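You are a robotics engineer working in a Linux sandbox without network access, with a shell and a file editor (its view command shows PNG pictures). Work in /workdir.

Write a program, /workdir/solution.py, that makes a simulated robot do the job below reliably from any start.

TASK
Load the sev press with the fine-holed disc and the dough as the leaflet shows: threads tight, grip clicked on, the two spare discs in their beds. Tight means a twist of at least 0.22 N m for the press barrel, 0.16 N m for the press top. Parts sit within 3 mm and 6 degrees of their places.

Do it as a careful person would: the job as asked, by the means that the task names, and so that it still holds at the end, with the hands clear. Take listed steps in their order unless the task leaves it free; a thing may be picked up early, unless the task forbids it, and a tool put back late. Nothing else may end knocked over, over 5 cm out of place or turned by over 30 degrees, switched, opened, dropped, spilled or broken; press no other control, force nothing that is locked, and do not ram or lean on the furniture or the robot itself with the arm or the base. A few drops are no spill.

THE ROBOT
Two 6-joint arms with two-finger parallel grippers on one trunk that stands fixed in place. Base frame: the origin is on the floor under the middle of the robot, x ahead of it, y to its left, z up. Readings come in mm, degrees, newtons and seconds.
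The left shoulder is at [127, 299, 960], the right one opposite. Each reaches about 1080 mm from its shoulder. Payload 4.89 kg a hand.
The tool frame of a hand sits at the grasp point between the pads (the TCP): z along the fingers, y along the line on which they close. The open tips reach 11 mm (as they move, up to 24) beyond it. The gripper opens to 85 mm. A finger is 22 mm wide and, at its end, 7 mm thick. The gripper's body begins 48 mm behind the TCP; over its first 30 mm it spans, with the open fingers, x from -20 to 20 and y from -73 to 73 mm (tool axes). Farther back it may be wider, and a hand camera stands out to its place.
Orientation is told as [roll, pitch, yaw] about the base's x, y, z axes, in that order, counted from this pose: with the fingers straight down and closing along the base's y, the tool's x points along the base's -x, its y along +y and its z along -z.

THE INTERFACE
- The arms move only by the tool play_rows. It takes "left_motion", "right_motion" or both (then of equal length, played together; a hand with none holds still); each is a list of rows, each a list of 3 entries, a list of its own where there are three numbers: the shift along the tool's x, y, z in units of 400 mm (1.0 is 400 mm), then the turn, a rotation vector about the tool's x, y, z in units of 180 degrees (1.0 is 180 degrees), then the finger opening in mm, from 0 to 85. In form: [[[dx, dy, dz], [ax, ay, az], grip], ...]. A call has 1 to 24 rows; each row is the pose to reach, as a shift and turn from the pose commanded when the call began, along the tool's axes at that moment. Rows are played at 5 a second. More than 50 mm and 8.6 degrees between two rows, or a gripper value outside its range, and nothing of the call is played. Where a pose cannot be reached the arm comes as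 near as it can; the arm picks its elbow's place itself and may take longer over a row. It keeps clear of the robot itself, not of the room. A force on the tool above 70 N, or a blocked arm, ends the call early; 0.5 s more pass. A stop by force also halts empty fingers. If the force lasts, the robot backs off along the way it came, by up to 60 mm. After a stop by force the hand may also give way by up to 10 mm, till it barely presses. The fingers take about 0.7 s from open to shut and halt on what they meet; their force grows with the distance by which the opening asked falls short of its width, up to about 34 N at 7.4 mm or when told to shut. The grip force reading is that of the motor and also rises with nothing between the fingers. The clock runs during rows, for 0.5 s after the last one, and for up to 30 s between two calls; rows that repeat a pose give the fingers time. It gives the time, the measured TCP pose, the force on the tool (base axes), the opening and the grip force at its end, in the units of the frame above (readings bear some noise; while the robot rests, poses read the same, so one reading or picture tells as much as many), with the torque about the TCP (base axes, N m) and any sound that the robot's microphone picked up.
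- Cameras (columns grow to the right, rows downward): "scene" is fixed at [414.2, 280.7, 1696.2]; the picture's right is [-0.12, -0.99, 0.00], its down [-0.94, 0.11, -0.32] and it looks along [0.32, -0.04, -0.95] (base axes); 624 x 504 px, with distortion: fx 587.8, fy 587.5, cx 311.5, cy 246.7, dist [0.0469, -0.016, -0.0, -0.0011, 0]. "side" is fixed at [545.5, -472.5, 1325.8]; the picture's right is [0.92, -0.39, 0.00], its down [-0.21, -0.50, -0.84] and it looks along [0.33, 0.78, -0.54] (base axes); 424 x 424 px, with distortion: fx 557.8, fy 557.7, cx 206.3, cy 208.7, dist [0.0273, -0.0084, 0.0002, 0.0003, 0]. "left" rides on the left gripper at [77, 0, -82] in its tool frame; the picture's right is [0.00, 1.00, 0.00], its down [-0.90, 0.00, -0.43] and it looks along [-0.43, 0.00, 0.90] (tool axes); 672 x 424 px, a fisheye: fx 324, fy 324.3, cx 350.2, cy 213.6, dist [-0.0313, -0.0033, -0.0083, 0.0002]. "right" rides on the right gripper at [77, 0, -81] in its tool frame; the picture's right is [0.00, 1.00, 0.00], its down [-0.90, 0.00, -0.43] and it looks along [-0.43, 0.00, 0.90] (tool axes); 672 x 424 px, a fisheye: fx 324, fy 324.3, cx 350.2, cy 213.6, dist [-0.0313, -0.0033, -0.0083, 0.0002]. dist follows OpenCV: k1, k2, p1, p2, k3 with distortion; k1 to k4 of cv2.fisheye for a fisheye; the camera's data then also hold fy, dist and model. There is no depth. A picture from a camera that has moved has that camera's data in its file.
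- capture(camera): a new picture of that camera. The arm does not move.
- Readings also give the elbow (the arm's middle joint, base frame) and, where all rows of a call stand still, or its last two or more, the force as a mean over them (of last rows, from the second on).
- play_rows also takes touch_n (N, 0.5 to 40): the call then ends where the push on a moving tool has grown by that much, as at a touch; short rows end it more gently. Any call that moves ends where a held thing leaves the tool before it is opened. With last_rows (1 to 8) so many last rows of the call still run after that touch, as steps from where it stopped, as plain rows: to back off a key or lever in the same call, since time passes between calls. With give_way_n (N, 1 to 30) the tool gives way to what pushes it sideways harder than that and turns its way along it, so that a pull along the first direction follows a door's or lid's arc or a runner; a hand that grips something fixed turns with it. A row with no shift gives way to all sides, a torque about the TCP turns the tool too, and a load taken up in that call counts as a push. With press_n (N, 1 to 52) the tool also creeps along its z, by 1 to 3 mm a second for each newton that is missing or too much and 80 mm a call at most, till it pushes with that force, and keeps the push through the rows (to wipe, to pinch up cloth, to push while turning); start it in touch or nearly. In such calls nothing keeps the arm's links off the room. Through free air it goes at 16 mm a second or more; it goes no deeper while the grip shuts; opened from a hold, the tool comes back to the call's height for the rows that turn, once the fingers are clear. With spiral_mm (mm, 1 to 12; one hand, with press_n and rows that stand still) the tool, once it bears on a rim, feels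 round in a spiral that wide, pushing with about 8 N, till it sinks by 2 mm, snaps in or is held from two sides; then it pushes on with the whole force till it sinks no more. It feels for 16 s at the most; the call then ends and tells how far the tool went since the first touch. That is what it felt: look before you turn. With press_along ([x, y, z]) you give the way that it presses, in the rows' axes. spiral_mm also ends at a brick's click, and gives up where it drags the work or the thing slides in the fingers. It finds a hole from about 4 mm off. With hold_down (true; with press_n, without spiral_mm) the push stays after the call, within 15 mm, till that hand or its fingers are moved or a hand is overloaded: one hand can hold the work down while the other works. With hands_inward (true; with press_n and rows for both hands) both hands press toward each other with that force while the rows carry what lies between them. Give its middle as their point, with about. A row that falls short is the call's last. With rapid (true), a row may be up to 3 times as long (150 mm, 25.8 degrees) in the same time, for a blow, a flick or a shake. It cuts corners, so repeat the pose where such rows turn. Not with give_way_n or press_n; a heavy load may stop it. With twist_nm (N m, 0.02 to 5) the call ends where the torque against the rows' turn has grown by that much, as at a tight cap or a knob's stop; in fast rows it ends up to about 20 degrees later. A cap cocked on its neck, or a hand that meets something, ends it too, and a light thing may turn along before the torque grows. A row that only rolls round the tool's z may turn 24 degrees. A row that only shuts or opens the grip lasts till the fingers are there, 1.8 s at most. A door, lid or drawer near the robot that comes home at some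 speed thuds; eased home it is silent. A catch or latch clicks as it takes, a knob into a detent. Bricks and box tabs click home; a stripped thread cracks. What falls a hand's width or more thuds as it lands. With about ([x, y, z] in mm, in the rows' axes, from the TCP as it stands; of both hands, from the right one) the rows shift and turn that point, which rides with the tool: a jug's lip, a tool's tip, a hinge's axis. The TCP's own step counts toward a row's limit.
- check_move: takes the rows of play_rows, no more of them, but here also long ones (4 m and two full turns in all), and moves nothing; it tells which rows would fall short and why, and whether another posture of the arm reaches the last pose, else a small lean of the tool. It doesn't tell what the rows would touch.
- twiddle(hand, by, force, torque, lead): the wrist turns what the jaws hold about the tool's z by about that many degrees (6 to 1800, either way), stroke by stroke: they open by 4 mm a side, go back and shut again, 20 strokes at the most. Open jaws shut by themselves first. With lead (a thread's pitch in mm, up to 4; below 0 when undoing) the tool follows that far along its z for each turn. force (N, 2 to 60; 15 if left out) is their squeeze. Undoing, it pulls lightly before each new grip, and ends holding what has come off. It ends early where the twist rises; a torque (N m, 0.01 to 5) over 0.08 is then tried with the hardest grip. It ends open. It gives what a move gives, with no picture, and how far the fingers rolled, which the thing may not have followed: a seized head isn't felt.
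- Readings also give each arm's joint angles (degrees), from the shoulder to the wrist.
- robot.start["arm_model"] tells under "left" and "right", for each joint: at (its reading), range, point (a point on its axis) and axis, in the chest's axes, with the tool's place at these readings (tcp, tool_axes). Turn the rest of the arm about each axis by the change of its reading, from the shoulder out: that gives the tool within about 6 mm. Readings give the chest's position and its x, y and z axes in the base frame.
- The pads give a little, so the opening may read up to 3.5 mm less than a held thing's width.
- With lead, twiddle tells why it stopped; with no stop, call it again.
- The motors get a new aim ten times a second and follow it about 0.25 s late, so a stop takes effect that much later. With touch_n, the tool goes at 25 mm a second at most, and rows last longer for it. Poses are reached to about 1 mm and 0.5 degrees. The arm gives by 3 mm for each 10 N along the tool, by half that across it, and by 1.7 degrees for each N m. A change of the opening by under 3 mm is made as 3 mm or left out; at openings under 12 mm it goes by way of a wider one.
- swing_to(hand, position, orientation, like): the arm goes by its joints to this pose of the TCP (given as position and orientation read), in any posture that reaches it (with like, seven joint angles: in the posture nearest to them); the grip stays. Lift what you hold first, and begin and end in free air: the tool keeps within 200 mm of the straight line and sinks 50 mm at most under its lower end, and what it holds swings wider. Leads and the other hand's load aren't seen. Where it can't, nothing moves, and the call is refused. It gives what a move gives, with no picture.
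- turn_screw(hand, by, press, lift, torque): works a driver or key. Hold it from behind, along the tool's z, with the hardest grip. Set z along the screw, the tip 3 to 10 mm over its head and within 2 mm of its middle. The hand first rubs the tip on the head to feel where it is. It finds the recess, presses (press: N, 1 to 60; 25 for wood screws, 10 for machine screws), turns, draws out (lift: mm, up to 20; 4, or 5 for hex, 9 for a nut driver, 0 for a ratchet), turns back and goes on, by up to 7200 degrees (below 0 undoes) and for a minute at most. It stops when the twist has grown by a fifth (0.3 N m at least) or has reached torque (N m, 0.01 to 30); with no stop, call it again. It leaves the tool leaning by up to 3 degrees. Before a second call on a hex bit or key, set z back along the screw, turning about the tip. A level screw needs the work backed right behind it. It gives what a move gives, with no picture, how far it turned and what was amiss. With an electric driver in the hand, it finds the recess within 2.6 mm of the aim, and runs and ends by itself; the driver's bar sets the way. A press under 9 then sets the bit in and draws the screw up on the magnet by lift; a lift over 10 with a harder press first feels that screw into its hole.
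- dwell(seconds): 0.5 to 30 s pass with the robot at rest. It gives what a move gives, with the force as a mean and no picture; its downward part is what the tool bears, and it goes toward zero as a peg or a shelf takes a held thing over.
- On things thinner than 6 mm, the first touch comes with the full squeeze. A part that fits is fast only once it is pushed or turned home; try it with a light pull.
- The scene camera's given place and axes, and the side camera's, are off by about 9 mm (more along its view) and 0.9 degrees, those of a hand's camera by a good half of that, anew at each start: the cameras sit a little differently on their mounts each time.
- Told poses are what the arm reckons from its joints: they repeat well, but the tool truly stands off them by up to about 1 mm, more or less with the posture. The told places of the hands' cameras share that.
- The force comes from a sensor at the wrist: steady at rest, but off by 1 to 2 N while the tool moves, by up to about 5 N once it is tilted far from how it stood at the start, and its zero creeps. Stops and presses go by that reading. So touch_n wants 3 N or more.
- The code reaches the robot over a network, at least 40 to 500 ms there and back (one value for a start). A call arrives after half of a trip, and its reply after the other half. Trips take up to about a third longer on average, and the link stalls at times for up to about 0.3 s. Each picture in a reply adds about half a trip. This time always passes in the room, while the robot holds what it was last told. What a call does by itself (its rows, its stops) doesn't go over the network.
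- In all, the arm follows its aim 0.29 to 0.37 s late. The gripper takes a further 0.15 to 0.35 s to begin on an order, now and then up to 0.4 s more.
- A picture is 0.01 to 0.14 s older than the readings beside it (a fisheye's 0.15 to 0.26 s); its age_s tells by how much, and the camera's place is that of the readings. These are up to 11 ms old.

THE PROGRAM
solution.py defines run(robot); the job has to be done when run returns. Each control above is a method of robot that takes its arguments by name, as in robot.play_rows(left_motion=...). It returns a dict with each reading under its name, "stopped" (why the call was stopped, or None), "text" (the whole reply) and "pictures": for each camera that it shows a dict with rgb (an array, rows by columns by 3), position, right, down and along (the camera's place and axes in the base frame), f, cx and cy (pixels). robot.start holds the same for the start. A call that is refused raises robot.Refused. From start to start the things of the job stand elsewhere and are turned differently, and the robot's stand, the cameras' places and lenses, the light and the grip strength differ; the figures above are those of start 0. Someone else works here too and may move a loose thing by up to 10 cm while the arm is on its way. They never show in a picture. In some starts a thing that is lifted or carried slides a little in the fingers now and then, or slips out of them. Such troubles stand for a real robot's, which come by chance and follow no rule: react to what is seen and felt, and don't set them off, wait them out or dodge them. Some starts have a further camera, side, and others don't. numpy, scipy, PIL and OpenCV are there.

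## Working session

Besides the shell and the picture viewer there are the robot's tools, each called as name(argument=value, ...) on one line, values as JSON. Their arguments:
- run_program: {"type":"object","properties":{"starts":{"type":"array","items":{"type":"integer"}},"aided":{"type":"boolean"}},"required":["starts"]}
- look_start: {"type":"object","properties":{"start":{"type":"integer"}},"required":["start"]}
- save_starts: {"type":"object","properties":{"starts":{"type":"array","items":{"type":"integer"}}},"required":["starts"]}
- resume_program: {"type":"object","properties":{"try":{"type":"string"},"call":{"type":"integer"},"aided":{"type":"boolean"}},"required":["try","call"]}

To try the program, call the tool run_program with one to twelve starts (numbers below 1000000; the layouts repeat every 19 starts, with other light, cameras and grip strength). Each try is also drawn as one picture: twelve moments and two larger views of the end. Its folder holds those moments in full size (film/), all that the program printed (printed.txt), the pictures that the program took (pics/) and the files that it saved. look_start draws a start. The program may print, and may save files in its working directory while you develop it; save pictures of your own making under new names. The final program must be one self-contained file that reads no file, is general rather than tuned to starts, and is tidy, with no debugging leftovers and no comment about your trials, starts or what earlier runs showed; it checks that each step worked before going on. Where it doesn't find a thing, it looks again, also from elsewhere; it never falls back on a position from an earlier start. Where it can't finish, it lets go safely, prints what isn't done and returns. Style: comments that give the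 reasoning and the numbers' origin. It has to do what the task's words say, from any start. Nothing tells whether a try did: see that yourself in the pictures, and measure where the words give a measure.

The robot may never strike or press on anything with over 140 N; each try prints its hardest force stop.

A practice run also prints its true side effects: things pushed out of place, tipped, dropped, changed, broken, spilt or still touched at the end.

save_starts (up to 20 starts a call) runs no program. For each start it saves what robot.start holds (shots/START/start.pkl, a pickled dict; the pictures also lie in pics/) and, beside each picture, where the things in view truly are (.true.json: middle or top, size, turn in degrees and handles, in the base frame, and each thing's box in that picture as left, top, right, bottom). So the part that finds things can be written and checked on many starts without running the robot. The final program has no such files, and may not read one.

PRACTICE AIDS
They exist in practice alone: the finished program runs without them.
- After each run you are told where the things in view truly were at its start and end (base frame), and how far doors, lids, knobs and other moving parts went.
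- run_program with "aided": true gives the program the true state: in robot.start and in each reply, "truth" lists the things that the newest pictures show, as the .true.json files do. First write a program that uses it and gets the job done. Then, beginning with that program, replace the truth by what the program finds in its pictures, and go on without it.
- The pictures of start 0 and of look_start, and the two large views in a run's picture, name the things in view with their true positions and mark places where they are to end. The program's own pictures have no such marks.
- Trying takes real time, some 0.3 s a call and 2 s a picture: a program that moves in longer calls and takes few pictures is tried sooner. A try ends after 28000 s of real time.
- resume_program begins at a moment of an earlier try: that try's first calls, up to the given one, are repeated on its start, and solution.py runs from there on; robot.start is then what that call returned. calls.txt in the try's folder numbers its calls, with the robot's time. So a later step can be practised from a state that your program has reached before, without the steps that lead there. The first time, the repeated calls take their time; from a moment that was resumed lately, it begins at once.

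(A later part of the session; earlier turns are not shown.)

```bash
cd /workdir; cat src/h_job.py
```

```text
# ---------------------------------------------------------------- the job

# Heights above the ring's underside. Each thread first bears 6 mm (three turns) short of its seat.
THREAD_TRAVEL = 6.0
TOP_SKIRT, GRIP_SOCKET = 11.0, 12.5  # how far each goes over what it is put on
BARREL_SEAT = LIP_HEIGHT + DISC_HEIGHT
BARREL_RIM = BARREL_SEAT + BARREL_HEIGHT
PLUNGER_SEAT = BARREL_SEAT + DOUGH_HEIGHT
PLUNGER_LEFT_AT = PLUNGER_SEAT + 12  # clear of the dough, even if the rod has slid in the jaws
ROD_TIP = PLUNGER_SEAT + PLUNGER_HEIGHT
TOP_SEAT, GRIP_SEAT = BARREL_RIM - TOP_SKIRT, ROD_TIP - GRIP_SOCKET
ROD_HOLD = TOP_SEAT + TOP_HEIGHT + 16  # where a 22 mm finger fits between top and grip
# Twice what counts as tight (0.22 and 0.16 N m), since the reading includes friction elsewhere.
BARREL_TORQUE, TOP_TORQUE = 0.5, 0.38

# `felt`: only the action can tell that it worked, by a torque or a click; the check then adds to that.
Step = namedtuple("Step", "name action check felt", defaults=(False,))


class Job(Worker):
    """The leaflet's steps. Each has an action, and a check that looks or feels whether it worked."""

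    def __init__(self, robot):
        super().__init__(robot)
        self.right = Hand(robot, "right")
        self.barrel_righted = False
        self.stand_home = None

    def in_stand(self, x, depth):
        return self.scene.poses["stand"] @ upright((x, 0, STAND_HEIGHT - depth))

    def in_press(self, height):
        return self.scene.poses["ring"].raised(height)

    def disc_seat(self, kind):
        """The disc's pose in its seat, and the height of the rim round it."""
        if kind in BED_X:
            return self.in_stand(BED_X[kind], BED_DEPTH), self.in_stand(0, 0).p[2]
        return self.in_press(LIP_HEIGHT), self.in_press(RING_HEIGHT).p[2]

    # ---- checks

    def seat_views(self, part, seat):
        self.scene.points["seat"] = seat.of(surface(part))
        views = self.inspect(seat.p + body(part)[:, 2].max() * UP)
        del self.scene.points["seat"]
        return views

    def accept(self, part, pose):
        if part in self.loose:
            self.loose.remove(part)
            self.fitted.append(part)
        self.scene.note(part, pose)

    def check_seat(self, part, seat, buried=0.0, slack=2.2):
        """Sees that the part is at its seat's height, and takes the press's axis from it."""
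        views, shape = self.seat_views(part, seat), above(part, buried)
        pose, match = fit(views, shape, search(views, shape, [seat], 3 + slack, ways=np.eye(3)), SHIFT)
        if match < 0.5 or abs(pose.p[2] - seat.p[2]) > slack:
            self.follow_stand(views)
            raise Trouble(f"the {part.name} is not in its place")
        self.accept(part, pose.at_height(seat.p[2]))
        self.scene.note(RING, pose.at_height(self.scene.poses["ring"].p[2]))

    def check_disc(self, kind):
        """Feels that the disc lies flat in its seat. The bare seat is 2.4 mm lower; a disc that rides on
        the rim is 2 mm higher at its middle, and is nudged in."""
        disc, (seat, rim) = DISCS[kind], self.disc_seat(kind)
        self.travel(Pose(seat.p + 75 * UP, tool_axes(0)))
        excess = self.feel_top(seat.p + DISC_HEIGHT * UP)
        if excess > 1.3:
            self.centre_disc(seat.at_height(rim).p)
            excess = self.feel_top(seat.p + DISC_HEIGHT * UP)
        self.hand.lift(25, step=8)
        if abs(excess) > 1.3:
            raise Trouble(f"the {disc.name} is not in its place")
        self.accept(disc, seat)
        if disc.period:
            self.align_disc(disc, seat)

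    def check_dough(self):
        """Looks down the bore for the dough's upper end."""
        seat, yaw = self.in_press(BARREL_SEAT), self.hand.pose.yaw
        self.scene.points["seat"] = self.in_press(BARREL_RIM - 30).of(surface(DOUGH))  # it might have stuck
        view = self.look_from(Pose(self.in_press(BARREL_RIM + 45).p - 70 * tool_axes(yaw)[:, 0], tool_axes(yaw)), 10)
        del self.scene.points["seat"]
        _, match = locate([view], Part("dough's end", [circle(19.5, DOUGH_HEIGHT - 1)]), seat, 3)
        if match < 0.55:
            raise Trouble("the dough is not in its place")
        self.accept(DOUGH, seat)

    # ---- actions

    def lay_disc(self, kind):
        """The jaws don't fit in a seat with the disc, so they stop over the rim and let it down from
        there. They open no wider than the seat, and so guide it."""
        hand, (seat, rim) = self.hand, self.disc_seat(kind)
        target = self.fetch(DISCS[kind], seat.at_height(rim + 2), 22)
        tool = self.tool_at(target).at_height(rim + tip_reach(hand.width))
        hand.move(tool.raised(5), step=5)
        hand.settle(tool.raised(1), self.in_hand.p, within=0.45)
        self.release(3.2)
        hand.lift(10)

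    def centre_disc(self, point):
        """Shuts the jaws to the seat's width, just over its rim, along two ways."""
        hand = self.hand
        for yaw in (-45, 45):
            tool = Pose(point + (tip_reach(50) + 0.7) * UP, tool_axes(yaw))
            self.travel(tool.raised(25))
            hand.open_to(75)
            if not hand.move(tool, step=3, touch_n=3):
                hand.open_to(50)
                hand.open_to(56)

    def align_disc(self, disc, seat):
        """Turns a disc, with the fingertips on its face, till it lies like the pattern drawn in its bed."""
        hand = self.hand
        for _ in range(3):
            view = self.look_from(Pose(seat.p + 50 * UP, tool_axes(0)), 10)
            read, pose, _ = read_disc(view, locate([view], disc, seat, 2)[0])
            error = wrap(pose.yaw - seat.yaw, disc.period)
            if read is not disc or abs(error) < 3.5:
                return
            self.feel_top(seat.p + DISC_HEIGHT * UP)
            hand.play([hand.aim] * 4, press_n=5)
            hand.move(hand.aim.spun(-error), sweep=2, press_n=5)
            hand.lift(25)

    def seat_ring(self):
        self.insert(self.fetch(RING, self.in_stand(POCKET_X, POCKET_DEPTH), 28), POCKET_DEPTH)
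        self.release(10)

    def top_bears(self):
        """Tries the top on the standing barrel, without turning it, and puts it back. On the barrel's
        upper end its thread bears; on the other end it sinks on."""
        barrel = self.confirm(BARREL, self.inspect(self.scene.poses["barrel"].p + BARREL_HEIGHT * UP))
        bearing = barrel.raised(BARREL_HEIGHT - TOP_SKIRT + THREAD_TRAVEL)
        short = self.insert(self.fetch(TOP, bearing, 22, DEEP_TOP_HOLD, [BARREL]), TOP_SKIRT - THREAD_TRAVEL)
        self.hand.lift(28, step=3)
        self.put_down(self.taken_from)
        return short > -3

    def set_barrel(self):
        """The barrel's ends look alike and both fit the ring, but only one takes the top."""
        if is_lying(self.find(BARREL)):
            self.barrel_righted = False
            self.stand_up(BARREL)
        if not self.barrel_righted and not self.top_bears():
            self.turn_over(BARREL)
        self.barrel_righted = True
        bearing = BARREL_SEAT + THREAD_TRAVEL
        self.insert(self.fetch(BARREL, self.in_press(bearing), 25), RING_HEIGHT - bearing)
        self.release()

    def load_dough(self):
        # The rim would wedge the tips shut on the dough, so they stop 4 mm above it.
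        depth = HOLDS["dough"].height - HOLDS["dough"].past - 7
        target = self.fetch(DOUGH, self.in_press(BARREL_RIM - depth), depth + 20)
        tips = self.tool_at(target).of(corners(hand_boxes(self.hand.width)))[..., 2].min()
        extra = self.in_press(BARREL_RIM + 7).p[2] - tips
        self.insert(target.raised(extra), depth - extra)
        self.release()

    def set_plunger(self):
        """Two mm down the bore it becomes a push fit, of about 10 N."""
        target = self.fetch(PLUNGER, self.in_press(BARREL_RIM - 2), 22)
        self.insert(target, 3)
        self.hand.push_to(self.tool_at(target).p[2] + 2 - BARREL_RIM + PLUNGER_LEFT_AT, 25)
        self.release(28)

    def push_plunger(self):
        left_to_go = self.feel_top(self.in_press(PLUNGER_LEFT_AT + PLUNGER_HEIGHT).p) + PLUNGER_LEFT_AT - PLUNGER_SEAT
        self.hand.push_to(self.hand.pose.p[2] - left_to_go, 25)

    def set_top(self):
        to_tip = ROD_TIP - TOP_SEAT - THREAD_TRAVEL
        target = self.fetch(TOP, self.in_press(TOP_SEAT + THREAD_TRAVEL), to_tip + 16)
        self.insert(target.raised(to_tip - TOP_SKIRT - 10), 10)
        self.hand.lower_to(self.tool_at(target).p[2] + 9, step=4)
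        self.insert(target, TOP_SKIRT - THREAD_TRAVEL)
        self.release()

    def set_grip(self):
        self.hand.snapped = False
        self.insert(self.fetch(GRIP, self.in_press(GRIP_SEAT), GRIP_SOCKET + 16), GRIP_SOCKET)
        self.release()

    def bring_stand_into_reach(self):
        """If the rod is beyond the right arm's reach, slides the stand nearer by the shortest free way."""
        stand, rod = self.scene.poses["stand"], self.in_press(ROD_HOLD).p
        if right_hand_on(rod):
            return
        self.stand_home = self.stand_home or stand
        others = self.scene.obstacles(self.fitted)
        others = others[~over_stand(stand, others, 5)]
        for distance, way in itertools.product(range(8, 120, 4), [*stand.R.T[:2], *-stand.R.T[:2]]):
            if right_hand_on(rod + (distance - 6) * way) and not over_stand(stand, others - distance * way).any():
                self.push_stand(distance * way)
                return self.check_seat(GRIP, self.in_press(GRIP_SEAT))
        raise Trouble("the right hand cannot reach the rod")

    def return_stand(self):
        way_back = self.stand_home.p - self.scene.poses["stand"].p if self.stand_home else np.zeros(3)
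        if norm(way_back) > 8:
            self.push_stand(way_back)
            self.check_seat(GRIP, self.in_press(GRIP_SEAT - 1))

    def click_grip(self):
        """The click takes more force than the plunger's fit and the dough bear, so the right hand holds
        the rod against it."""
        left, right = self.hand, self.right
        if left.snapped:
            return
        self.bring_stand_into_reach()
        tool = right_hand_on(self.in_press(ROD_HOLD).p)
        if not tool:
            raise Trouble("the right hand cannot reach the rod")
        before, rest = tool.shifted(-70 * tool.R[:, 2]), right.aim
        self.feel_top(self.in_press(GRIP_SEAT + GRIP_HEIGHT).p)
        lowest = left.pose.p[2] - 7  # the plunger springs back by 5 mm, no more
        right.opening = 40
        try:
            if right.move(before, step=30, sweep=6) or right.move(tool, step=4, touch_n=8):
                raise Trouble("the right hand met something")
            right.open_to(0)
            if abs(right.width - HOLDS["plunger"].width) > 3:
                raise Trouble("the right hand missed the rod")
            while not left.snapped and left.pose.p[2] > lowest and left.force[2] < 50:
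                self.squeeze_between_hands(2.3)
            self.squeeze_between_hands(-left.force[2])
        finally:
            right.open_to(40)
            left.lift(30)
            right.move(before, step=8)
            right.move(rest, step=30, sweep=6)
        if not left.snapped:
            raise Trouble("the grip does not click")

    def squeeze_between_hands(self, force):
        """Adds this force, the left hand down and the right up. An arm gives 0.65 mm a newton along its
        tool and 0.24 across it, so the rod stays where it is."""
        left, right, shares = self.hand, self.right, force * vec(0.4, 0.8, 1, 1)
        reply = left.robot.play_rows(left_motion=left.rows([left.aim.raised(-0.65 * share) for share in shares]),
                                     right_motion=right.rows([right.aim.raised(0.24 * share) for share in shares]))
        left.read(reply)
        right.read(reply)

    # ---- the order

    def steps(self):
        def disc(kind):
            return lambda: self.lay_disc(kind), lambda: self.check_disc(kind)

        def at(part, height, **options):
            return lambda: self.check_seat(part, self.in_press(height), **options)

        return [
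            Step("finding the stand", self.calibrate, lambda: None, True),
            Step("star disc into its bed", *disc("star")),
            Step("slotted disc into its bed", *disc("slotted")),
            Step("ring into the stand", self.seat_ring,
                 lambda: self.check_seat(RING, self.in_stand(POCKET_X, POCKET_DEPTH), POCKET_DEPTH)),
            Step("fine-holed disc into the ring", *disc("fine-holed")),
            Step("barrel into the ring", self.set_barrel, at(BARREL, BARREL_SEAT + THREAD_TRAVEL, buried=7)),
            Step("barrel screwed tight", lambda: self.screw_on(BARREL, BARREL_TORQUE),
                 at(BARREL, BARREL_SEAT, buried=13), True),
            Step("dough into the barrel", self.load_dough, self.check_dough),
            Step("plunger into the barrel", self.set_plunger, at(PLUNGER, PLUNGER_LEFT_AT, buried=6, slack=11)),
            Step("plunger down onto the dough", self.push_plunger, at(PLUNGER, PLUNGER_SEAT, buried=6)),
            Step("top over the rod", self.set_top, at(TOP, TOP_SEAT + THREAD_TRAVEL)),
            Step("top screwed tight", lambda: self.screw_on(TOP, TOP_TORQUE), at(TOP, TOP_SEAT), True),
            Step("grip onto the rod", self.set_grip, at(GRIP, GRIP_SEAT)),
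            Step("grip clicked on", self.click_grip, at(GRIP, GRIP_SEAT - 1), True),
            Step("stand back in its place", self.return_stand, lambda: None, True)]

    def goes_well(self, name, deed):
        try:
            deed()
        except (Trouble, self.hand.robot.Refused) as trouble:
            print(f"{name}: {trouble}")
            self.let_go()
            return False
        return True

    def attempt(self, step):
        """Up to five tries. The check follows trouble too: a part may have slipped into its very seat."""
        for _ in range(5):
            if (self.goes_well(step.name, step.action) or not step.felt) and self.goes_well(step.name, step.check):
                return True
        return False


def run(robot):
    job = Job(robot)
    job.right.move(Pose(vec(480, -330, 1080), tool_axes(0)), step=40)  # beside its shoulder, out of the way
    steps = job.steps()
    while steps and job.attempt(steps[0]):
        steps.pop(0)
    with contextlib.suppress(Trouble):
        job.travel(Pose(vec(600, 400, job.scene.table + 300), tool_axes(0)))
    print("Not done: " + "; ".join(step.name for step in steps) if steps else "The sev press is loaded.")
```

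```bash
cd /workdir; cat src/a_head.py src/b_parts.py src/c_view.py
```

```text
"""Loads the sev press as its leaflet shows.

The left hand calibrates its camera on the stand, finds every part by fitting the part's shape to the
edges in its pictures, and looks again before each grasp and after each step. The right hand only
holds the plunger's rod while the grip is clicked on.
Lengths are in mm, angles in degrees, forces in N, all in the base frame unless said otherwise.
"""
import contextlib
import copy
import itertools
from collections import namedtuple

import cv2
import numpy as np
from scipy import ndimage
from scipy.optimize import least_squares
from scipy.spatial import cKDTree
from scipy.spatial.transform import Rotation


class Trouble(Exception):
    """A step did not go as planned."""


# ---------------------------------------------------------------- poses

UP = np.array([0.0, 0.0, 1.0])


def vec(*values):
    return np.array(values, float)


def norm(v):
    return np.linalg.norm(v, axis=-1)


def unit(v):
    return v / (norm(v)[..., None] + 1e-12)


def turn(rotvec):
    return Rotation.from_rotvec(rotvec, degrees=True).as_matrix()


def turn_between(a, b):
    """The rotation vector, in the axes a, that takes a to b."""
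    return Rotation.from_matrix(a.T @ b).as_rotvec(degrees=True)


def wrap(angle, period=360.0):
    return (angle + period / 2) % period - period / 2


class Pose(namedtuple("Pose", "p R")):
    """A place and its axes (the columns of R)."""

    def of(self, points):
        return np.asarray(points, float) @ self.R.T + self.p

    def into(self, points):
        return (np.asarray(points, float) - self.p) @ self.R

    def __matmul__(self, other):
        return Pose(self.of(other.p), self.R @ other.R)

    def inverse(self):
        return Pose(-self.p @ self.R, self.R.T)

    def shifted(self, shift):
        return Pose(self.p + shift, self.R)

    def raised(self, height):
        return self.shifted(height * UP)

    def at_height(self, z):
        return self.raised(z - self.p[2])

    def spun(self, angle):
        return Pose(self.p, turn(angle * UP) @ self.R)

    @property
    def yaw(self):
        return np.degrees(np.arctan2(-self.R[0, 1], self.R[1, 1]))

    @property
    def tilt(self):
        return np.degrees(np.arccos(np.clip(self.R[2, 2], -1, 1)))

    @property
    def heading(self):
        """The way that the z axis leans."""
        return np.degrees(np.arctan2(self.R[1, 2], self.R[0, 2]))

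    @property
    def tipping(self):
        """The least turn that takes the vertical to the z axis."""
        return turn(self.tilt * unit(np.cross(UP, self.R[:, 2])))


def upright(p, yaw=0.0):
    return Pose(np.array(p, float), turn(yaw * UP))


def line(a, b, step, sweep=8.0):
    """Poses from a to b, at most `step` mm and `sweep` degrees apart. Yaw goes the way that the wrist
    can: never through 180."""
    lean_a, lean_b = a.spun(-a.yaw).R, b.spun(-b.yaw).R
    lean, yaw = turn_between(lean_a, lean_b), b.yaw - a.yaw
    count = int(max(norm(b.p - a.p) / step, np.hypot(norm(lean), yaw) / sweep)) + 1
    return [Pose(a.p + t * (b.p - a.p), lean_a @ turn(t * lean)).spun(a.yaw + t * yaw)
            for t in np.linspace(0, 1, count + 1)]


FINGERS_DOWN = np.diag([-1.0, 1.0, -1.0])


def tool_axes(yaw, lean=0.0):
    """Fingers down; with a positive lean they point away from the camera's side of the hand."""
    return turn(yaw * UP) @ turn(vec(0, -lean, 0)) @ FINGERS_DOWN


def tip_reach(opening):
    """How far the tips stand beyond the TCP: they swing on 57 mm links, from 11 (open) to 24."""
    return np.sqrt(57.1 ** 2 - (opening / 2 - 4.9) ** 2) - 32.5


def hand_boxes(opening):
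    """Fingers, links and body of the gripper as (low corner, high corner) in the tool's axes."""
    half, tip = opening / 2, tip_reach(opening)
    one_side = [((-11, half, tip - 16), (11, half + 9, tip)),
                ((-11, half, tip - 38), (11, half + 16, tip - 16)),
                ((-20, half + 2, tip - 62), (20, half + 32, tip - 36)),
                ((-20, 0, -85), (20, 73, tip - 62))]
    other_side = [((a[0], -b[1], a[2]), (b[0], -a[1], b[2])) for a, b in one_side]
    return np.array(one_side + other_side + [((-38, -42, -150), (38, 42, -68))], float)


def corners(boxes):
    return np.array([list(itertools.product(*box.T)) for box in boxes])


# ---------------------------------------------------------------- the parts' shapes

def circle(radius, z, x=0.0, y=0.0, corners=48):
    a = np.arange(corners) * 2 * np.pi / corners
    return np.c_[x + radius * np.cos(a), y + radius * np.sin(a), np.full(corners, float(z))]


def hexagon(across_flats, z, x=0.0):
    return circle(across_flats / np.sqrt(3), z, x, corners=6)


def lathe(*profile):
    """A convex round solid from (radius, height) pairs."""
    return np.vstack([circle(radius, z) for radius, z in profile])


def slab(length, width, heights, corner):
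    return np.vstack([circle(corner, z, i * (length / 2 - corner), j * (width / 2 - corner), 16)
                      for z in heights for i in (-1, 1) for j in (-1, 1)])


def on_leaflet(across, up):
    """Points of the leaflet's face, which leans back by 35 degrees from its foot."""
    return np.array([(a, u, 0.0) for a in across for u in up]) @ turn(vec(55, 0, 0)).T + 2 * UP


# A part's origin is the middle of its underside. It is a union of convex solids, whose outline
# shows in a picture, with recesses (rim, depth) whose edges show too. A turn by `period` about its
# axis leaves it the same; that is 0 if it is round. Sizes are the kit's own.
Part = namedtuple("Part", "name solids recesses period", defaults=((), 0))

TABLE_HEIGHT = 740.0  # nominal; it is measured along with the camera's mount
STAND_LENGTH, STAND_WIDTH, STAND_HEIGHT, POCKET_DEPTH, BED_DEPTH = 214.0, 96.0, 28.0, 7.0, 4.0
POCKET_X, BED_X = -62.0, {"star": 6.0, "slotted": 68.0}
DISC_HEIGHT, BOARD_HEIGHT, POST_HEIGHT = 2.4, 10.0, 20.0  # the discs come on the posts of a board
RING_HEIGHT, LIP_HEIGHT = 18.4, 3.4
BARREL_HEIGHT, DOUGH_HEIGHT, PLUNGER_HEIGHT, TOP_HEIGHT, GRIP_HEIGHT = 105.0, 60.0, 110.0, 26.0, 38.0

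STAND = Part("stand", [slab(STAND_LENGTH, STAND_WIDTH, (0, STAND_HEIGHT), 8)],
             [(hexagon(58.7, STAND_HEIGHT - 0.4, POCKET_X), POCKET_DEPTH - 1.4)]
             + [(circle(25.9, STAND_HEIGHT - 0.4, x), BED_DEPTH - 0.6) for x in BED_X.values()], 360)
DISCS = {kind: Part(f"{kind} disc", [circle(24.6, DISC_HEIGHT)], (), period)
         for kind, period in (("star", 60), ("slotted", 180), ("fine-holed", 0))}
RING = Part("ring", [np.vstack([hexagon(57, 0), hexagon(57, 9)]), lathe((28.3, 9), (28.3, RING_HEIGHT))],
            [(circle(20, LIP_HEIGHT), LIP_HEIGHT)], 60)
BARREL = Part("barrel", [lathe((24.7, 0), (24.7, BARREL_HEIGHT))], [(circle(22.3, z), 0) for z in (0, BARREL_HEIGHT)])
DOUGH = Part("dough", [lathe((17, 0), (19.5, 4.5), (20.3, 30), (19.5, 57.5), (15.5, DOUGH_HEIGHT))])
SQUEEZED_DOUGH = DOUGH._replace(solids=[DOUGH.solids[0] * (1, 0.87, 1)])
PLUNGER = Part("plunger", [lathe((21.5, 0), (21.5, 6)), lathe((6, 6), (6, 108), (4.5, PLUNGER_HEIGHT))])
TOP = Part("top", [lathe((28.8, 0), (28.8, 12), (27.8, 15)), lathe((11, 13), (11, TOP_HEIGHT))],
           [(circle(6.8, TOP_HEIGHT - 0.5), 0)])
GRIP = Part("grip", [lathe((13.7, 0), (13.7, 14)),
                     lathe((13.7, 14), (21, 21), (21, 29), (18, 34), (12, 37), (4, GRIP_HEIGHT))])
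# The leaflet is as white as the table, so it is found by the dark plan in its lower right corner.
LEAFLET = Part("leaflet", [on_leaflet((-70, 70), (15, 76))], (), 360)
LEAFLET_FACE = on_leaflet(np.arange(-340, 85, 12), np.arange(0, 325, 12))


def body(part):
    return np.vstack(part.solids)


def above(part, height):
    """What shows of a part that is sunk in a seat up to this height."""
    return part._replace(solids=[np.maximum(solid, (-np.inf, -np.inf, height))
                                 for solid in part.solids if solid[:, 2].max() > height])


# ---------------------------------------------------------------- pictures and shape fitting

def sample(image, pixels, how=cv2.INTER_LINEAR):
    pixels = pixels.astype(np.float32)
    return cv2.remap(image, pixels[..., 0], pixels[..., 1], how)


class View:
    """One picture with its camera. `mount` corrects the told pose: a shift and a turn in the camera's
    axes, then a shift in the base's. A camera's pictures share it, so a calibration reaches them all."""

    def __init__(self, picture, mount):
        axes = np.array([picture["right"], picture["down"], picture["along"]], float).T
        self.told = Pose(vec(*picture["position"]), Rotation.from_matrix(axes).as_matrix())
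        self.mount = mount
        self.focal = vec(picture["f"], picture.get("fy", picture["f"]))
        self.centre = vec(picture["cx"], picture["cy"])
        self.dist = np.array(picture.get("dist", np.zeros(5)), float)
        self.fisheye = picture.get("model") == "fisheye"
        self.rgb = cv2.GaussianBlur(np.asarray(picture["rgb"], np.float32), (0, 0), 0.7)
        self.usable = np.zeros(self.rgb.shape[:2], np.float32)
        self.usable[4:-4, 4:-4] = 1
        if self.fisheye:  # the lens's image circle ends about 60 degrees off its axis
            rows, columns = np.indices(self.usable.shape)
            self.usable[np.hypot(columns - self.centre[0], rows - self.centre[1]) > self.focal[0]] = 0
        # Every part is redder than it is blue, measured against the white table: the picture's bright pixels.
        colours = self.rgb[self.usable > 0]
        ranked = colours[np.argsort(colours.sum(1))]
        red, green, blue = np.moveaxis(self.rgb / np.median(ranked[len(ranked) * 6 // 10:], 0), -1, 0)
        self.warmth, self.yellowness = (red - blue) / (red + 0.1), (green - blue) / (green + 0.1)

    @property
    def camera(self):
        return self.told.shifted(self.mount[6:]) @ Pose(self.mount[:3], turn(self.mount[3:6]))

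    def project(self, points):
        x, y, z = np.moveaxis(self.camera.into(points), -1, 0)
        k = self.dist
        if self.fisheye:
            r = np.hypot(x, y) + 1e-9
            t = np.minimum(np.arctan2(r, z), 1.4)
            scale = t * np.polyval([k[3], k[2], k[1], k[0], 1], t * t) / r
            u, v = x * scale, y * scale
        else:
            x, y = np.clip(x / z, -1.2, 1.2), np.clip(y / z, -1.2, 1.2)
            r2 = x * x + y * y
            scale = np.polyval([k[4], k[1], k[0], 1], r2)
            u = x * scale + 2 * k[2] * x * y + k[3] * (r2 + 2 * x * x)
            v = y * scale + k[2] * (r2 + 2 * y * y) + 2 * k[3] * x * y
        return np.stack([u, v], -1) * self.focal + self.centre

    def hide(self, solid, margin=5):
        """Ignore the pixels that a convex solid covers."""
        hull = cv2.convexHull(np.round(self.project(solid)).astype(np.int32))
        cv2.fillConvexPoly(self.usable, hull, 0)
        cv2.polylines(self.usable, [hull], True, 0, 2 * margin)

    def outline(self, part, pose, spacing=2.5):
        """Points of the part's visible edges, `spacing` pixels apart, and their outward normals
        in the picture."""
        eye = self.camera.p
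        ahead = unit(pose.p - eye)
        across = unit(np.cross(self.camera.R[:, 1], ahead))
        pinhole = Pose(eye, np.c_[across, np.cross(ahead, across), ahead])

        def flat(points):  # a pinhole view, in which straight edges stay straight
            q = pinhole.into(points)
            return q[:, :2] / q[:, 2:] * self.focal[0]

        def trace(loop):
            loop = np.vstack([loop, loop[:1]])
            length = np.r_[0, np.cumsum(norm(np.diff(flat(loop), axis=0)))]
            marks = np.arange(spacing / 2, length[-1] - 0.1, spacing)
            return [np.stack([np.interp(marks + d, length, c) for c in loop.T], 1) for d in (0, 0.1)]

        solids = [pose.of(solid) for solid in part.solids]
        loops = [s[cv2.convexHull(flat(s).astype(np.float32), returnPoints=False)[:, 0]] for s in solids]
        pairs = []
        for loop in loops:
            points, onward = trace(loop)
            for other in (flat(o).astype(np.float32) for o in loops if o is not loop):
                shows = np.array([cv2.pointPolygonTest(other, tuple(q), True) < -0.5 for q in flat(points)], bool)
                points, onward = points[shows], onward[shows]
            pairs.append((points, onward))
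        for rim, depth in part.recesses:
            if (pose.into(eye)[2] < rim[0, 2]) == (rim[0, 2] > 0):  # it opens away from the camera
                continue
            # Where the recess's wall faces the camera, the clear edge is the one at the wall's foot.
            points, onward = trace(pose.of(rim))
            faces = np.sum(np.cross(pose.R[:, 2], onward - points) * (eye - points), 1) > 0
            sink = np.outer(faces, depth * pose.R[:, 2])
            pairs.append((points - sink, onward - sink))
        points, onward = (np.vstack(column) for column in zip(*pairs))
        along = unit(self.project(onward) - self.project(points))
        return points, np.c_[along[:, 1], -along[:, 0]]

    def nearest_edges(self, pixels, normals, reach):
        """Along each normal, the offset of the strongest colour step within reach, and its height."""
        offsets = np.arange(-reach - 0.75, reach + 0.76, 0.25)
        profile = sample(self.rgb, pixels[:, None] + offsets[:, None] * normals[:, None], cv2.INTER_CUBIC)
        step = norm(profile[:, 4:] - profile[:, :-4])
        before, here, after = step[:, :-2], step[:, 1:-1], step[:, 2:]
        peaks = here * ((here >= before) & (here > after))
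        best = np.argmax(peaks * np.exp(-0.5 * (offsets[3:-3] / reach) ** 2), 1)
        a, b, c, height = (x[np.arange(len(best)), best] for x in (before, here, after, peaks))
        return offsets[3:-3][best] + 0.125 * np.clip((c - a) / (2 * b - a - c + 1e-6), -1, 1), height


# Which of a pose's six freedoms (shift x, y, z, turn x, y, z) a fit may use.
SLIDE, SLIDE_SPIN, SHIFT, SHIFT_SPIN = (np.eye(6)[axes] for axes in ([0, 1], [0, 1, 5], [0, 1, 2], [0, 1, 2, 5]))


def fit(views, part, pose, freedoms, reaches=(5, 3, 2, 2), calibrate=False):
    """Moves the pose, and with `calibrate` the camera's mount, till the part's edges lie on the
    pictures' edges. Gives the pose and the share of visible edge points that match within a pixel."""
    count, match = len(freedoms), 0.0
    for reach in reaches:
        slopes, misses, visible = [], [], 0
        for view in views:
            points, normals = view.outline(part, pose)
            pixels = view.project(points)
            miss, height = view.nearest_edges(pixels, normals, reach)
            shows = sample(view.usable, pixels[None])[0] > 0.99
            visible += shows.sum()
            keep = shows & (height > 5)  # grey levels per pixel: above the cameras' grain
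            slope = np.stack([np.sum((view.project(points + 0.1 * e) - pixels) * normals, 1) * 10
                              for e in np.eye(3)], 1)
            columns = np.c_[slope, np.radians(np.cross(points - pose.p, slope))] @ freedoms.T
            if calibrate:
                eye, axes = view.camera
                columns = np.c_[columns, -slope @ axes, -np.radians(np.cross(points - eye, slope)) @ axes]
            slopes.append(columns[keep])
            misses.append(miss[keep])
        slopes, misses = np.vstack(slopes), np.concatenate(misses)
        if len(misses) < 10:
            return pose, 0.0
        step = np.zeros(slopes.shape[1])
        for scale in np.geomspace(reach, max(0.5, reach / 5), 6):  # ever harder on stray edges
            weighted = slopes.T / (1 + ((misses - slopes @ step) / scale) ** 2)
            step = np.linalg.solve(weighted @ slopes + 0.05 * np.eye(len(step)), weighted @ misses)
        change = step[:count] @ freedoms
        pose = Pose(pose.p + change[:3], turn(change[3:]) @ pose.R)
        if calibrate:
            views[0].mount[:6] += step[count:]
        match = np.sum(np.abs(misses - slopes @ step) < 1) / visible
    return pose, match


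def search(views, part, poses, radius, pitch=1.5, ways=np.eye(3)[:2]):
    """Of the poses, each shifted along these ways by up to `radius`, the one whose edges match best."""
    steps = np.arange(-(radius // pitch), radius // pitch + 1) * pitch
    shifts = np.array([s for s in itertools.product(steps, repeat=len(ways)) if norm(s) <= radius]) @ ways
    scores = np.zeros((len(poses), len(shifts)))
    for view, (index, pose) in itertools.product(views, enumerate(poses)):
        points, normals = view.outline(part, pose, 5)
        pixels = view.project(points + shifts[:, None])
        half = max(1.2, 0.7 * pitch * view.focal[0] / norm(pose.p - view.camera.p))
        step = norm(sample(view.rgb, pixels + half * normals) - sample(view.rgb, pixels - half * normals))
        # Steps count up to 40 grey levels, so that a whole outline beats a piece of a stark one.
        scores[index] += np.where(sample(view.usable, pixels) > 0.99, np.minimum(step, 40), 15).mean(1)
    index, shift = np.unravel_index(scores.argmax(), scores.shape)
    return poses[index].shifted(shifts[shift])


def disc_pattern(kind):
    """The edges of a disc's openings, drawn at 4 pixels a mm round the picture's middle."""
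    if kind == "star":
        shapes = [circle(1, 0, corners=12)[:, :2] * np.tile([5.0, 11.5], 6)[:, None]]
    elif kind == "slotted":
        shapes = [vec((-x, y - 1.2), (x, y - 1.2), (x, y + 1.2), (-x, y + 1.2))
                  for x, y in ((12, -10), (16, 0), (12, 10))]
    else:
        shapes = [circle(0.9, 0, x, y, 8)[:, :2]
                  for n in range(5) for x, y, _ in circle(4.5 * n, 0, corners=max(1, 6 * n))]
    drawing = np.zeros((169, 169), np.uint8)
    cv2.fillPoly(drawing, [np.round((s * 4 + 84) * 16).astype(np.int32) for s in shapes], 255, cv2.LINE_AA, 4)
    return edge_strength(cv2.GaussianBlur(drawing.astype(np.float32), (0, 0), 1.5))


def edge_strength(image):
    squares = sum(cv2.Sobel(image, cv2.CV_32F, *order) ** 2 for order in ((1, 0), (0, 1)))
    return np.sqrt(np.atleast_3d(squares).sum(2)) / 8


def read_disc(view, pose):
    """Which disc lies at the pose: the part, its pose turned like its pattern, and the likeness."""
    x, y = np.meshgrid(*[np.arange(-84, 85) / 4] * 2)
    pixels = view.project(pose.of(np.stack([x, y, np.full_like(x, DISC_HEIGHT - 0.5)], -1)))
    inside = (np.hypot(x, y) < 20.5) & (sample(view.usable, pixels) > 0.99)
    if inside.sum() < 5000:  # a quarter of the face
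        return None, pose, 0.0
    seen = np.sqrt(edge_strength(sample(view.rgb, pixels))[inside])
    guesses = []
    for kind, disc in DISCS.items():
        pattern, period = np.sqrt(disc_pattern(kind)), disc.period or 60
        for angle in range(-period // 2, period // 2):
            turned = cv2.warpAffine(pattern, cv2.getRotationMatrix2D((84, 84), -angle, 1), (169, 169))
            guesses.append((np.corrcoef(seen, turned[inside])[0, 1], kind, angle))
    likeness, kind, angle = max(guesses)
    return DISCS[kind], pose @ upright((0, 0, 0), angle), likeness
```

```bash
cd /workdir; cat src/d_find.py src/e_hand.py src/f_scene.py
```

```text
# ---------------------------------------------------------------- finding things on the table

CELL = 2.0
GRID = np.stack(np.meshgrid(np.arange(520, 1200, CELL), np.arange(-220, 700, CELL), 0.0, indexing="ij"), -1)[:, :, 0]
# A part on its side has its axis this far from upright; plunger and grip rest on ends of unlike size.
LYING_TILT = {"barrel": 90.0, "dough": 90.0, "plunger": 98.6, "grip": 71.0}
LEAST_MATCH = 0.62  # a part matches about 0.9 of its edges, another thing's outline about half


def is_disc(part):
    return part.name.endswith("disc")


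def is_lying(pose):
    return 45 < pose.tilt < 135


def middle(part, pose):
    points = body(part)
    return pose.of((points.min(0) + points.max(0)) / 2)


def end_for_end(part, pose):
    """A part whose ends look alike, described with the other end as its underside."""
    return pose @ Pose(body(part)[:, 2].max() * UP, turn(vec(180, 0, 0)))


def spun_in_place(part, pose, angle):
    return pose.spun(angle).shifted(middle(part, pose) - middle(part, pose.spun(angle)))


def resting(part, z, tilt=0.0):
    """The part at rest on a top at height z, in all its turns, 10 degrees apart."""
    axes = turn(vec(0, tilt, 0))
    lowest = (body(part) @ axes[2]).min() if tilt else 0.0
    period = {0: part.period, 90: 180}.get(tilt, 360)
    return [Pose((z - lowest) * UP, axes).spun(yaw) for yaw in range(0, period or 1, 10)]


def table_map(views, z, warmths, values):
    """For each cell of the grid at height z, the mean over the views of a value given to its warmth."""
    seen, total = 0.1, 0.0
    for view in views:
        pixels = view.project(GRID + z * UP)
        usable = sample(view.usable, pixels)
        total = total + usable * np.interp(sample(view.warmth, pixels), warmths, values)
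        seen = seen + usable
    return total / seen


def likely_places(views, part, poses, count):
    """Places where the part's footprint, in one of the poses, is coloured and a band round it isn't."""
    widest = max(part.solids, key=lambda solid: np.ptp(solid[:, 0]))
    # The table's warmth stays under 0.06. Wood has 0.15 (in a glare) to 0.4, brass up to 0.7; that
    # step sets the discs off from their board. Squaring quells what only some views put in a cell.
    wood = 0.75 if is_disc(part) else 1.0
    coloured = table_map(views, poses[0].of(widest)[:, 2].mean(), (0.06, 0.16, 0.4, 0.6), (0, wood, wood, 1)) ** 2
    scores = []
    for pose in poses:
        cells = (pose.of(body(part)) - middle(part, pose))[:, 1::-1] / CELL
        half = int(np.abs(cells).max()) + 8
        inside = np.zeros((2 * half + 1,) * 2, np.float32)
        cv2.fillConvexPoly(inside, cv2.convexHull(np.round(cells + half).astype(np.int32)), 1)
        band = cv2.dilate(inside, cv2.getStructuringElement(cv2.MORPH_ELLIPSE, (11, 11))) - inside
        if part is RING:  # the table shows through it
            cv2.circle(inside, (half, half), int(20 / CELL), 0, -1)
        scores.append(cv2.filter2D(coloured, -1, inside / inside.sum() - band / band.sum()))
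    best, which = np.max(scores, 0), np.argmax(scores, 0)
    for _ in range(count):
        cell = np.unravel_index(best.argmax(), best.shape)
        if best[cell] < 0.05:
            return
        best[norm(GRID - GRID[cell]) < 25] = 0
        pose = poses[which[cell]]
        pose = pose.shifted((GRID[cell] - middle(part, pose)) * (1, 1, 0))
        yield pose
        if len(poses) == 36:  # a footprint hardly tells one end from the other
            yield spun_in_place(part, pose, 180)


def locate(views, part, pose, radius=9.0):
    """The part's pose near a guess, at the same height, and how well its edges match there."""
    turns = is_lying(pose) or part.period and not is_disc(part)
    guesses = [spun_in_place(part, pose, angle) for angle in ((-6, -3, 0, 3, 6) if turns else (0,))]
    return fit(views, part, search(views, part, guesses, radius), SLIDE_SPIN if turns else SLIDE, (3, 2, 2))


def stray_spots(views, table):
    """The middles of the yellow things on which the views agree, up to the barrel's size, largest first.
    The woods' yellowness stays under 0.3; brass has 0.4 to 0.6, the dough a little less."""
    cells = GRID[::2, ::2, None] + np.outer(table + np.arange(0, 160, 4), UP)
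    votes = 0.0
    for view in views:
        pixels = view.project(cells.reshape(len(cells), -1, 3))
        votes = votes + sample(view.usable, pixels) * np.interp(sample(view.yellowness, pixels), (0.25, 0.4), (-2, 1))
    labels, count = ndimage.label(ndimage.binary_dilation(votes.reshape(cells.shape[:3]) > 1.3))
    blobs = sorted((cells[labels == n + 1] for n in range(count)), key=len, reverse=True)
    return [blob.mean(0) for blob in blobs if 25 < np.ptp(blob[:, :2], axis=0).max() < 140]


def locate_anyhow(views, part, spot, table):
    """The pose of a part that has fallen, however it lies, and its match. The spot is the middle of its
    first solid. What lies flat on something of known height is set on that exactly."""
    found = []
    for tilt in range(0, 61 if is_disc(part) else 181, 15):
        turns = itertools.product(np.linspace(0, 360, int(24 * np.sin(np.radians(tilt))) + 1, endpoint=False),
                                  (0, 20, 40) if part is RING else (0,))
        axes = [turn(yaw * UP) @ turn(vec(0, tilt, 0)) @ turn(spin * UP) for yaw, spin in turns]
        guess = search(views, part, [Pose(spot - R @ part.solids[0].mean(0), R) for R in axes], 12, 3.0, np.eye(3))
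        found.append(fit(views, part, guess, np.eye(6), (8, 5, 3, 2, 2)))
    pose, match = max(found, key=lambda candidate: candidate[1])
    if LYING_TILT.get(part.name) == 90 and pose.tilt > 90:
        pose = end_for_end(part, pose)
    for z in table + vec(0, BOARD_HEIGHT, POST_HEIGHT, STAND_HEIGHT):
        if pose.tilt < 3 and abs(pose.p[2] - z) < 2:
            return fit(views, part, upright(pose.p, pose.yaw).at_height(z), SLIDE_SPIN)[0], match
    if is_lying(pose):
        pose = Pose(pose.p, turn(pose.heading * UP) @ turn(vec(0, pose.tilt, 0)))
    return pose, match


def slid_to(view, part, tool, in_hand):
    """A held part's pose in the tool's axes, after it may have slid along the pads or turned on them."""
    ways, pads, believed = tool.R.T, vec(0, 0, 10), tool @ in_hand
    shifts = np.c_[ways, np.zeros((3, 3))]
    guesses = [tool @ Pose(pads, turn(vec(0, angle, 0))) @ in_hand.shifted(-pads) for angle in range(-12, 13, 2)]
    near, near_match = fit([view], part, believed, shifts, (3, 2, 2))
    seen, match = fit([view], part, search([view], part, guesses, 10, 1.0, ways[[0, 2]]),
                      np.vstack([shifts, np.r_[0, 0, 0, ways[1]]]), (3, 2, 2))
    if match < near_match + 0.1:
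        seen, match = near, near_match
    # One view errs by up to 2.5 mm along its rays, so only a change across them counts.
    old, new = believed.of(body(part)), seen.of(body(part))
    across = norm(np.cross(new - old, unit(old - view.camera.p))).max()
    return tool.inverse() @ seen if match > 0.7 and across > 1.6 else in_hand


def find_stand(views):
    """The stand's rough pose. The camera need not be calibrated, so each view judges it alone."""
    guesses = []
    for guess in likely_places(views, STAND, resting(STAND, TABLE_HEIGHT), 4):
        pose, _ = locate(views, STAND, guess)
        guesses.append((sorted(fit([view], STAND, pose, SHIFT_SPIN)[1] for view in views)[-2], pose))
    match, pose = max(guesses, key=lambda guess: guess[0], default=(0, None))
    if match < 0.8:  # turned end for end, it still matches 0.7
        raise Trouble("the stand is not to be seen")
    return pose


def calibrate_roughly(views, stand):
    """Finds the stand in each view alone, and then the one pose and camera mount that explain them all."""
    marks, seen = STAND.solids[0][::16], []
    for view in views:
        alone, match = fit([view], STAND, locate([view], STAND, stand, 30)[0], np.eye(6))
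        if match > 0.7:
            seen.append((view, view.project(alone.of(marks))))
    if len(seen) < 4:
        raise Trouble("too few views show the stand")

    def misses(guess):
        views[0].mount[:6] = guess[4:]
        pose = stand.shifted(guess[:3]).spun(guess[3])
        return np.r_[np.ravel([view.project(pose.of(marks)) - pixels for view, pixels in seen]), guess[4:] / 10]

    best = least_squares(misses, np.zeros(10), loss="soft_l1").x
    views[0].mount[:6] = best[4:]
    return fit(views, STAND, stand.shifted(best[:3]).spun(best[3]), SHIFT_SPIN, calibrate=True)


def sightings(views, part, z, tilt=0.0):
    """(match, part, pose) for each place where the part seems to rest on a top at height z."""
    for guess in likely_places(views, part, resting(part, z, tilt), 14):
        pose, match = locate(views, part, guess, 22 if part is LEAFLET else 9)  # a slope's footprint is vague
        if match > LEAST_MATCH:
            yield match, part, pose


def disc_sightings(views, z):
    """From afar the fine holes hardly show, so a disc without a clear star or slots is the fine one."""
    for match, disc, pose in sightings(views, DISCS["fine-holed"], z):
        read, turned, likeness = max((read_disc(view, pose) for view in views), key=lambda guess: guess[2])
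        yield (match, read, turned) if likeness > 0.42 else (match, disc, pose)


# ---------------------------------------------------------------- the hand

CAMERA_PLACE = vec(76.9, 0, -81.4)  # in the tool's axes


class Hand:
    """One arm. Rows count from the pose last commanded, the aim. A free move ends some 0.3 mm off it,
    by chance, so the aim is reckoned on and only nudged by the readings. After a stop, or where the
    two disagree, it is taken from the reading."""

    def __init__(self, robot, side):
        self.robot, self.side = robot, side
        self.mount, self.frame_offsets = np.zeros(9), []
        self.opening, self.snapped = 85.0, False
        self.read(robot.start)

    def read(self, reply, aim=None):
        def value(name):
            return np.array(reply[f"{self.side}_{name}"], float)

        axes = Rotation.from_euler("xyz", value("orientation"), degrees=True).as_matrix() @ FINGERS_DOWN
        self.pose = self.aim = Pose(value("position"), axes)
        self.force, self.torque = value("ft_force"), value("wrist_torque")
        self.width, self.squeeze = float(value("grip_width")), float(value("grip_force"))
        self.stopped = reply.get("stopped")
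        self.snapped |= any(sound in str(reply.get("heard")) for sound in ("snap", "click"))
        if aim and not self.stopped:
            shift, twist = self.pose.p - aim.p, turn_between(aim.R, axes)
            if norm(shift) < 1.4 and norm(twist) < 0.8:
                self.aim = Pose(aim.p + 0.15 * shift, aim.R @ turn(0.15 * twist))

    def rows(self, poses):
        return [[(self.aim.into(pose.p) / 400).tolist(), (turn_between(self.aim.R, pose.R) / 180).tolist(),
                 float(self.opening)] for pose in poses]

    def play(self, poses, **options):
        """Plays the poses as rows. Gives the reason if that was stopped."""
        for first in range(0, len(poses), 24):
            batch = poses[first:first + 24]
            self.read(self.robot.play_rows(**{f"{self.side}_motion": self.rows(batch)}, **options), batch[-1])
            if self.stopped:
                break
        return self.stopped

    def move(self, target, step=20.0, sweep=8.0, **options):
        return self.play(line(self.aim, target, step, sweep)[1:], **options)

    def settle(self, target, point=(0, 0, 0), within=0.7):
        """Goes to the pose, and does so anew till this point of the tool ends near enough to its place."""
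        self.move(target, step=6)
        for _ in range(5):
            if norm((target.of(point) - self.pose.of(point))[:2]) < within:
                break
            self.play([target.shifted(vec(0, 0.8, 1.5))] * 2 + [target])

    def lower_to(self, z, force=3.0, step=1.0):
        """Goes straight down, gently. Tells whether the hand met something."""
        return bool(self.move(self.aim.at_height(z), step=step, touch_n=force))

    def push_to(self, z, force):
        """Pushes down to that height, with no more than this force. The arm gives, so it takes a few goes."""
        for _ in range(5):
            if self.pose.p[2] > z:
                self.lower_to(z - 1, force, step=3)
        self.lift(np.clip(self.force[2] / 2, 0, 8))

    def lift(self, height, step=5.0):
        return self.move(self.aim.raised(height), step=step)

    def open_to(self, opening):
        self.opening = float(np.clip(opening, 0, 85))
        self.play([self.aim] * 2)

    def look(self):
        """A picture from the hand's camera, with the fingers blanked out. The camera's told place and
        the tool's differ by a steady mm or so; that is taken out, so that sight and motion agree."""
        self.play([self.aim])  # a picture is up to 0.26 s older than its pose: come to rest first
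        picture = self.robot.capture(camera=self.side)["pictures"][self.side]
        self.frame_offsets.append(self.pose.of(CAMERA_PLACE) - picture["position"])
        self.mount[6:] = np.mean(self.frame_offsets, 0)
        view = View(picture, self.mount)
        for box in corners(hand_boxes(self.width)):
            view.hide(self.pose.of(box))
        return view


# ---------------------------------------------------------------- room for the hand

SHOULDER = vec(60, 420, 960)  # of the left arm; this and the links' lengths are from its arm_model
FULL_STRETCH = 812.0  # upper arm and forearm are 817 together
CAMERA_BOX = ((20, -25, -125), (102, 25, -72))
WRIST_RADIUS = 62.0


def wrist_joints(tool):
    """The middles of the left arm's three wrist joints, from the forearm out."""
    third = tool.of((0, 0, -242))
    x, y, _ = third - SHOULDER
    swing = np.arctan2(y, x) + np.arcsin(134 / max(np.hypot(x, y), 134))
    leftward = vec(-np.sin(swing), np.cos(swing), 0)
    second = third - 100 * unit(np.cross(tool.R[:, 2], leftward))
    return np.array([second + 134 * leftward, second, third])


def stretch(tool):
    return norm(wrist_joints(tool)[0] - SHOULDER)


def within_reach(tool):
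    """The pose, drawn towards the shoulder as far as the arm's length asks."""
    while stretch(tool) > FULL_STRETCH:
        tool = tool.shifted(2 * unit((SHOULDER - tool.p) * (1, 1, 0)))
    return tool


def right_hand_on(point):
    """The right tool's pose for holding an upright rod there from the side, if the arm is long enough.
    Tipped down a little, the hand reaches farther, but its fingers take up more of the rod."""
    mirrored = point * (1, -1, 1)  # the arms are mirror images
    x, y, _ = mirrored - SHOULDER
    yaw = np.degrees(np.arctan2(y, x))
    for lean in (75, 70):
        axes = tool_axes(yaw, lean)
        tool = Pose(mirrored - 15 * axes[:, 2], axes)
        if stretch(tool) < FULL_STRETCH:
            return Pose(tool.p * (1, -1, 1), tool_axes(-yaw, lean))
    return None


def surface(part):
    """Points 6 to 8 mm apart on the walls of the part's solids."""
    points = []
    for solid in part.solids:
        rim = cv2.convexHull(solid[:, :2].astype(np.float32))[:, 0]
        rim = np.vstack([rim, rim[:1]])
        length = np.r_[0, np.cumsum(norm(np.diff(rim, axis=0)))]
        x, y = (np.interp(np.arange(0, length[-1], 6), length, column) for column in rim.T)
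        low, high = solid[:, 2].min(), solid[:, 2].max()
        points += [np.c_[x, y, np.full_like(x, z)] for z in np.linspace(low, high, int((high - low) / 8) + 2)]
    return np.vstack(points)


def over_stand(stand, points, margin=0.0):
    return np.all(np.abs(stand.into(points)[..., :2]) < vec(STAND_LENGTH, STAND_WIDTH) / 2 + margin, -1)


class Scene:
    """What is known to stand where."""

    def __init__(self):
        self.table = TABLE_HEIGHT
        self.poses, self.points = {}, {}
        self.firm_ground = []  # where things have stood; between these places is table for sure

    def note(self, part, pose):
        self.poses[part.name] = pose
        self.points[part.name] = pose.of(LEAFLET_FACE if part is LEAFLET else surface(part))

    def forget(self, part):
        self.poses.pop(part.name, None)
        self.points.pop(part.name, None)

    def shift_table(self, rise):
        self.table += rise
        self.poses = {name: pose.raised(rise) for name, pose in self.poses.items()}

    def obstacles(self, without=()):
        skipped = [part.name for part in without]
        return np.vstack([np.zeros((0, 3))] + [p for name, p in self.points.items() if name not in skipped])

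    def update(self, views, parts):
        """Finds these parts anew and gives their matches. The best are taken first, and each claims its place."""
        found = []
        for part in parts:
            self.poses.pop(part.name, None)
            if not is_disc(part):
                for tilt in {0.0, LYING_TILT.get(part.name, 0.0)}:
                    found += sightings(views, part, self.table, tilt)
        if any(map(is_disc, parts)):
            found += [*disc_sightings(views, self.table + POST_HEIGHT), *disc_sightings(views, self.table)]
        wanted, matches, claimed = {part.name for part in parts}, {}, []
        self.firm_ground += list(self.points["stand"][::10])
        for match, part, pose in sorted(found, key=lambda sighting: -sighting[0]):
            place = middle(part, pose)
            free = not over_stand(self.poses["stand"], place) and all(norm((place - p)[:2]) > 35 for p, _ in claimed)
            if free and part.name in wanted - set(matches):
                matches[part.name] = match
                claimed.append((place, pose.of(body(part))))
                self.note(part, pose)
                if match > 0.75:
                    self.firm_ground.append(place)
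                if is_disc(part) and pose.p[2] > self.table + 1:  # its post stays when it goes
                    self.points.setdefault(f"post of the {part.name}", pose.of(circle(25, 0, corners=24)))
        # Whatever else is strongly coloured, such as folded clothes, is taken to be 45 mm high.
        views = copy.deepcopy(views)
        for view, solid in itertools.product(views, [s for _, s in claimed] + [self.points["stand"]]):
            view.hide(solid)
        others = GRID[::4, ::4][table_map(views, self.table + 25, (-0.5, -0.4, 0.5, 0.6), (1, 0, 0, 1))[::4, ::4] > 0.8]
        self.points["other things"] = np.vstack([others + (self.table + z) * UP for z in (15, 30, 45)])
        return matches

    def claim(self, part, pose):
        """Notes a part that was taken for some other thing."""
        self.note(part, pose)
        others = self.points["other things"]
        self.points["other things"] = others[norm((others - middle(part, pose))[:, :2]) > 75]

    def free_places(self, part, poses):
        """(penalty, pose) for these resting poses at a few free spots of the table near the part."""
        here, places = middle(part, self.poses[part.name]) * (1, 1, 0), []
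        ground = np.array(self.firm_ground)[:, :2]
        # The table stands square to the robot to within a few degrees, that is 20 mm over this area.
        box = corners(np.array([(ground.min(0) + 20, ground.max(0) - 20)]))[0]
        hull = cv2.convexHull(np.vstack([ground, box]).astype(np.float32))
        others = self.obstacles([part])
        others = cKDTree(others[others[:, 2] < self.table + 50, :2])
        for spot in sorted(GRID[::12, ::12].reshape(-1, 3), key=lambda spot: norm(spot - here)):
            inland = cv2.pointPolygonTest(hull, tuple(spot[:2]), True)
            if inland < 8 or over_stand(self.poses["stand"], spot) or len(places) > 100:
                continue
            for pose in poses:
                pose = pose.shifted(spot - middle(part, pose) * (1, 1, 0))
                if others.query(pose.of(surface(part))[:, :2])[0].min() > 16:
                    places.append((0.05 * norm(spot - here) + 0.2 * max(0, 40 - inland), pose))
        return places

    def clearance(self, tool, opening, obstacles, load=None):
        """The gap from the hand, its wrist and its load (points in the tool's axes) to the obstacles.
        The table counts too, but not for the fingertips."""
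        bulk = [CAMERA_BOX] if load is None else [CAMERA_BOX, (load.min(0), load.max(0))]
        low, high = np.vstack([hand_boxes(opening), bulk]).transpose(1, 0, 2)
        near = tool.into(obstacles[norm(obstacles - tool.p) < 200])[:, None]
        wrist = wrist_joints(tool)
        wrist = np.vstack([wrist, (wrist[1:] + wrist[:-1]) / 2])
        return min(norm(near - np.clip(near, low, high)).min(initial=np.inf),
                   norm(obstacles[::3, None] - wrist).min(initial=np.inf) - WRIST_RADIUS,
                   tool.of(corners(np.array(bulk, float)))[..., 2].min() - self.table,
                   wrist[:, 2].min() - WRIST_RADIUS - self.table)

    def cost(self, tool, opening, obstacles, rise):
        """How awkward a pose is, from which the hand has to rise by so much: infinite if it won't do.
        Best is an upright, unturned hand with 25 mm of room, on an arm that is neither stretched nor
        folded and doesn't stand out to the left of the table, where a wall may be."""
        wrist, reach = wrist_joints(tool), max(stretch(tool), stretch(tool.raised(rise)))
        last_joint = np.degrees(np.arccos(np.clip(unit(wrist[1] - wrist[2]) @ tool.R[:, 0], -1, 1)))
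        if reach > FULL_STRETCH or stretch(tool) < 300 or max(last_joint, abs(tool.yaw)) > 162:
            return np.inf
        gap = self.clearance(tool, opening, obstacles)
        if gap < 1.5:
            return np.inf
        excess = max(0, reach - 785) + max(0, 380 - stretch(tool)) / 3 + max(0, wrist[0, 1] - 670)
        return 200 / min(gap, 25) + 0.6 * (180 - tool.tilt) + 0.03 * abs(tool.yaw) + 0.4 * excess

    def route(self, start, goal, opening, load=None):
        """Up, across and down, at the least height that leaves 15 mm of room."""
        obstacles = self.obstacles()
        lowest = max(start.p[2], goal.p[2])
        for z in np.arange(lowest, max(lowest, self.table + 330) + 1, 10):
            across = [within_reach(pose) for pose in line(start.at_height(z), goal.at_height(z), 28)]
            if all(self.clearance(pose, opening, obstacles, load) > 15 for pose in across):
                # Each corner is in twice, so that the arm doesn't cut it.
                return line(start, across[0], 20)[1:] + across + line(across[-1], goal, 20)
        raise Trouble("there is no free way for the hand")
```

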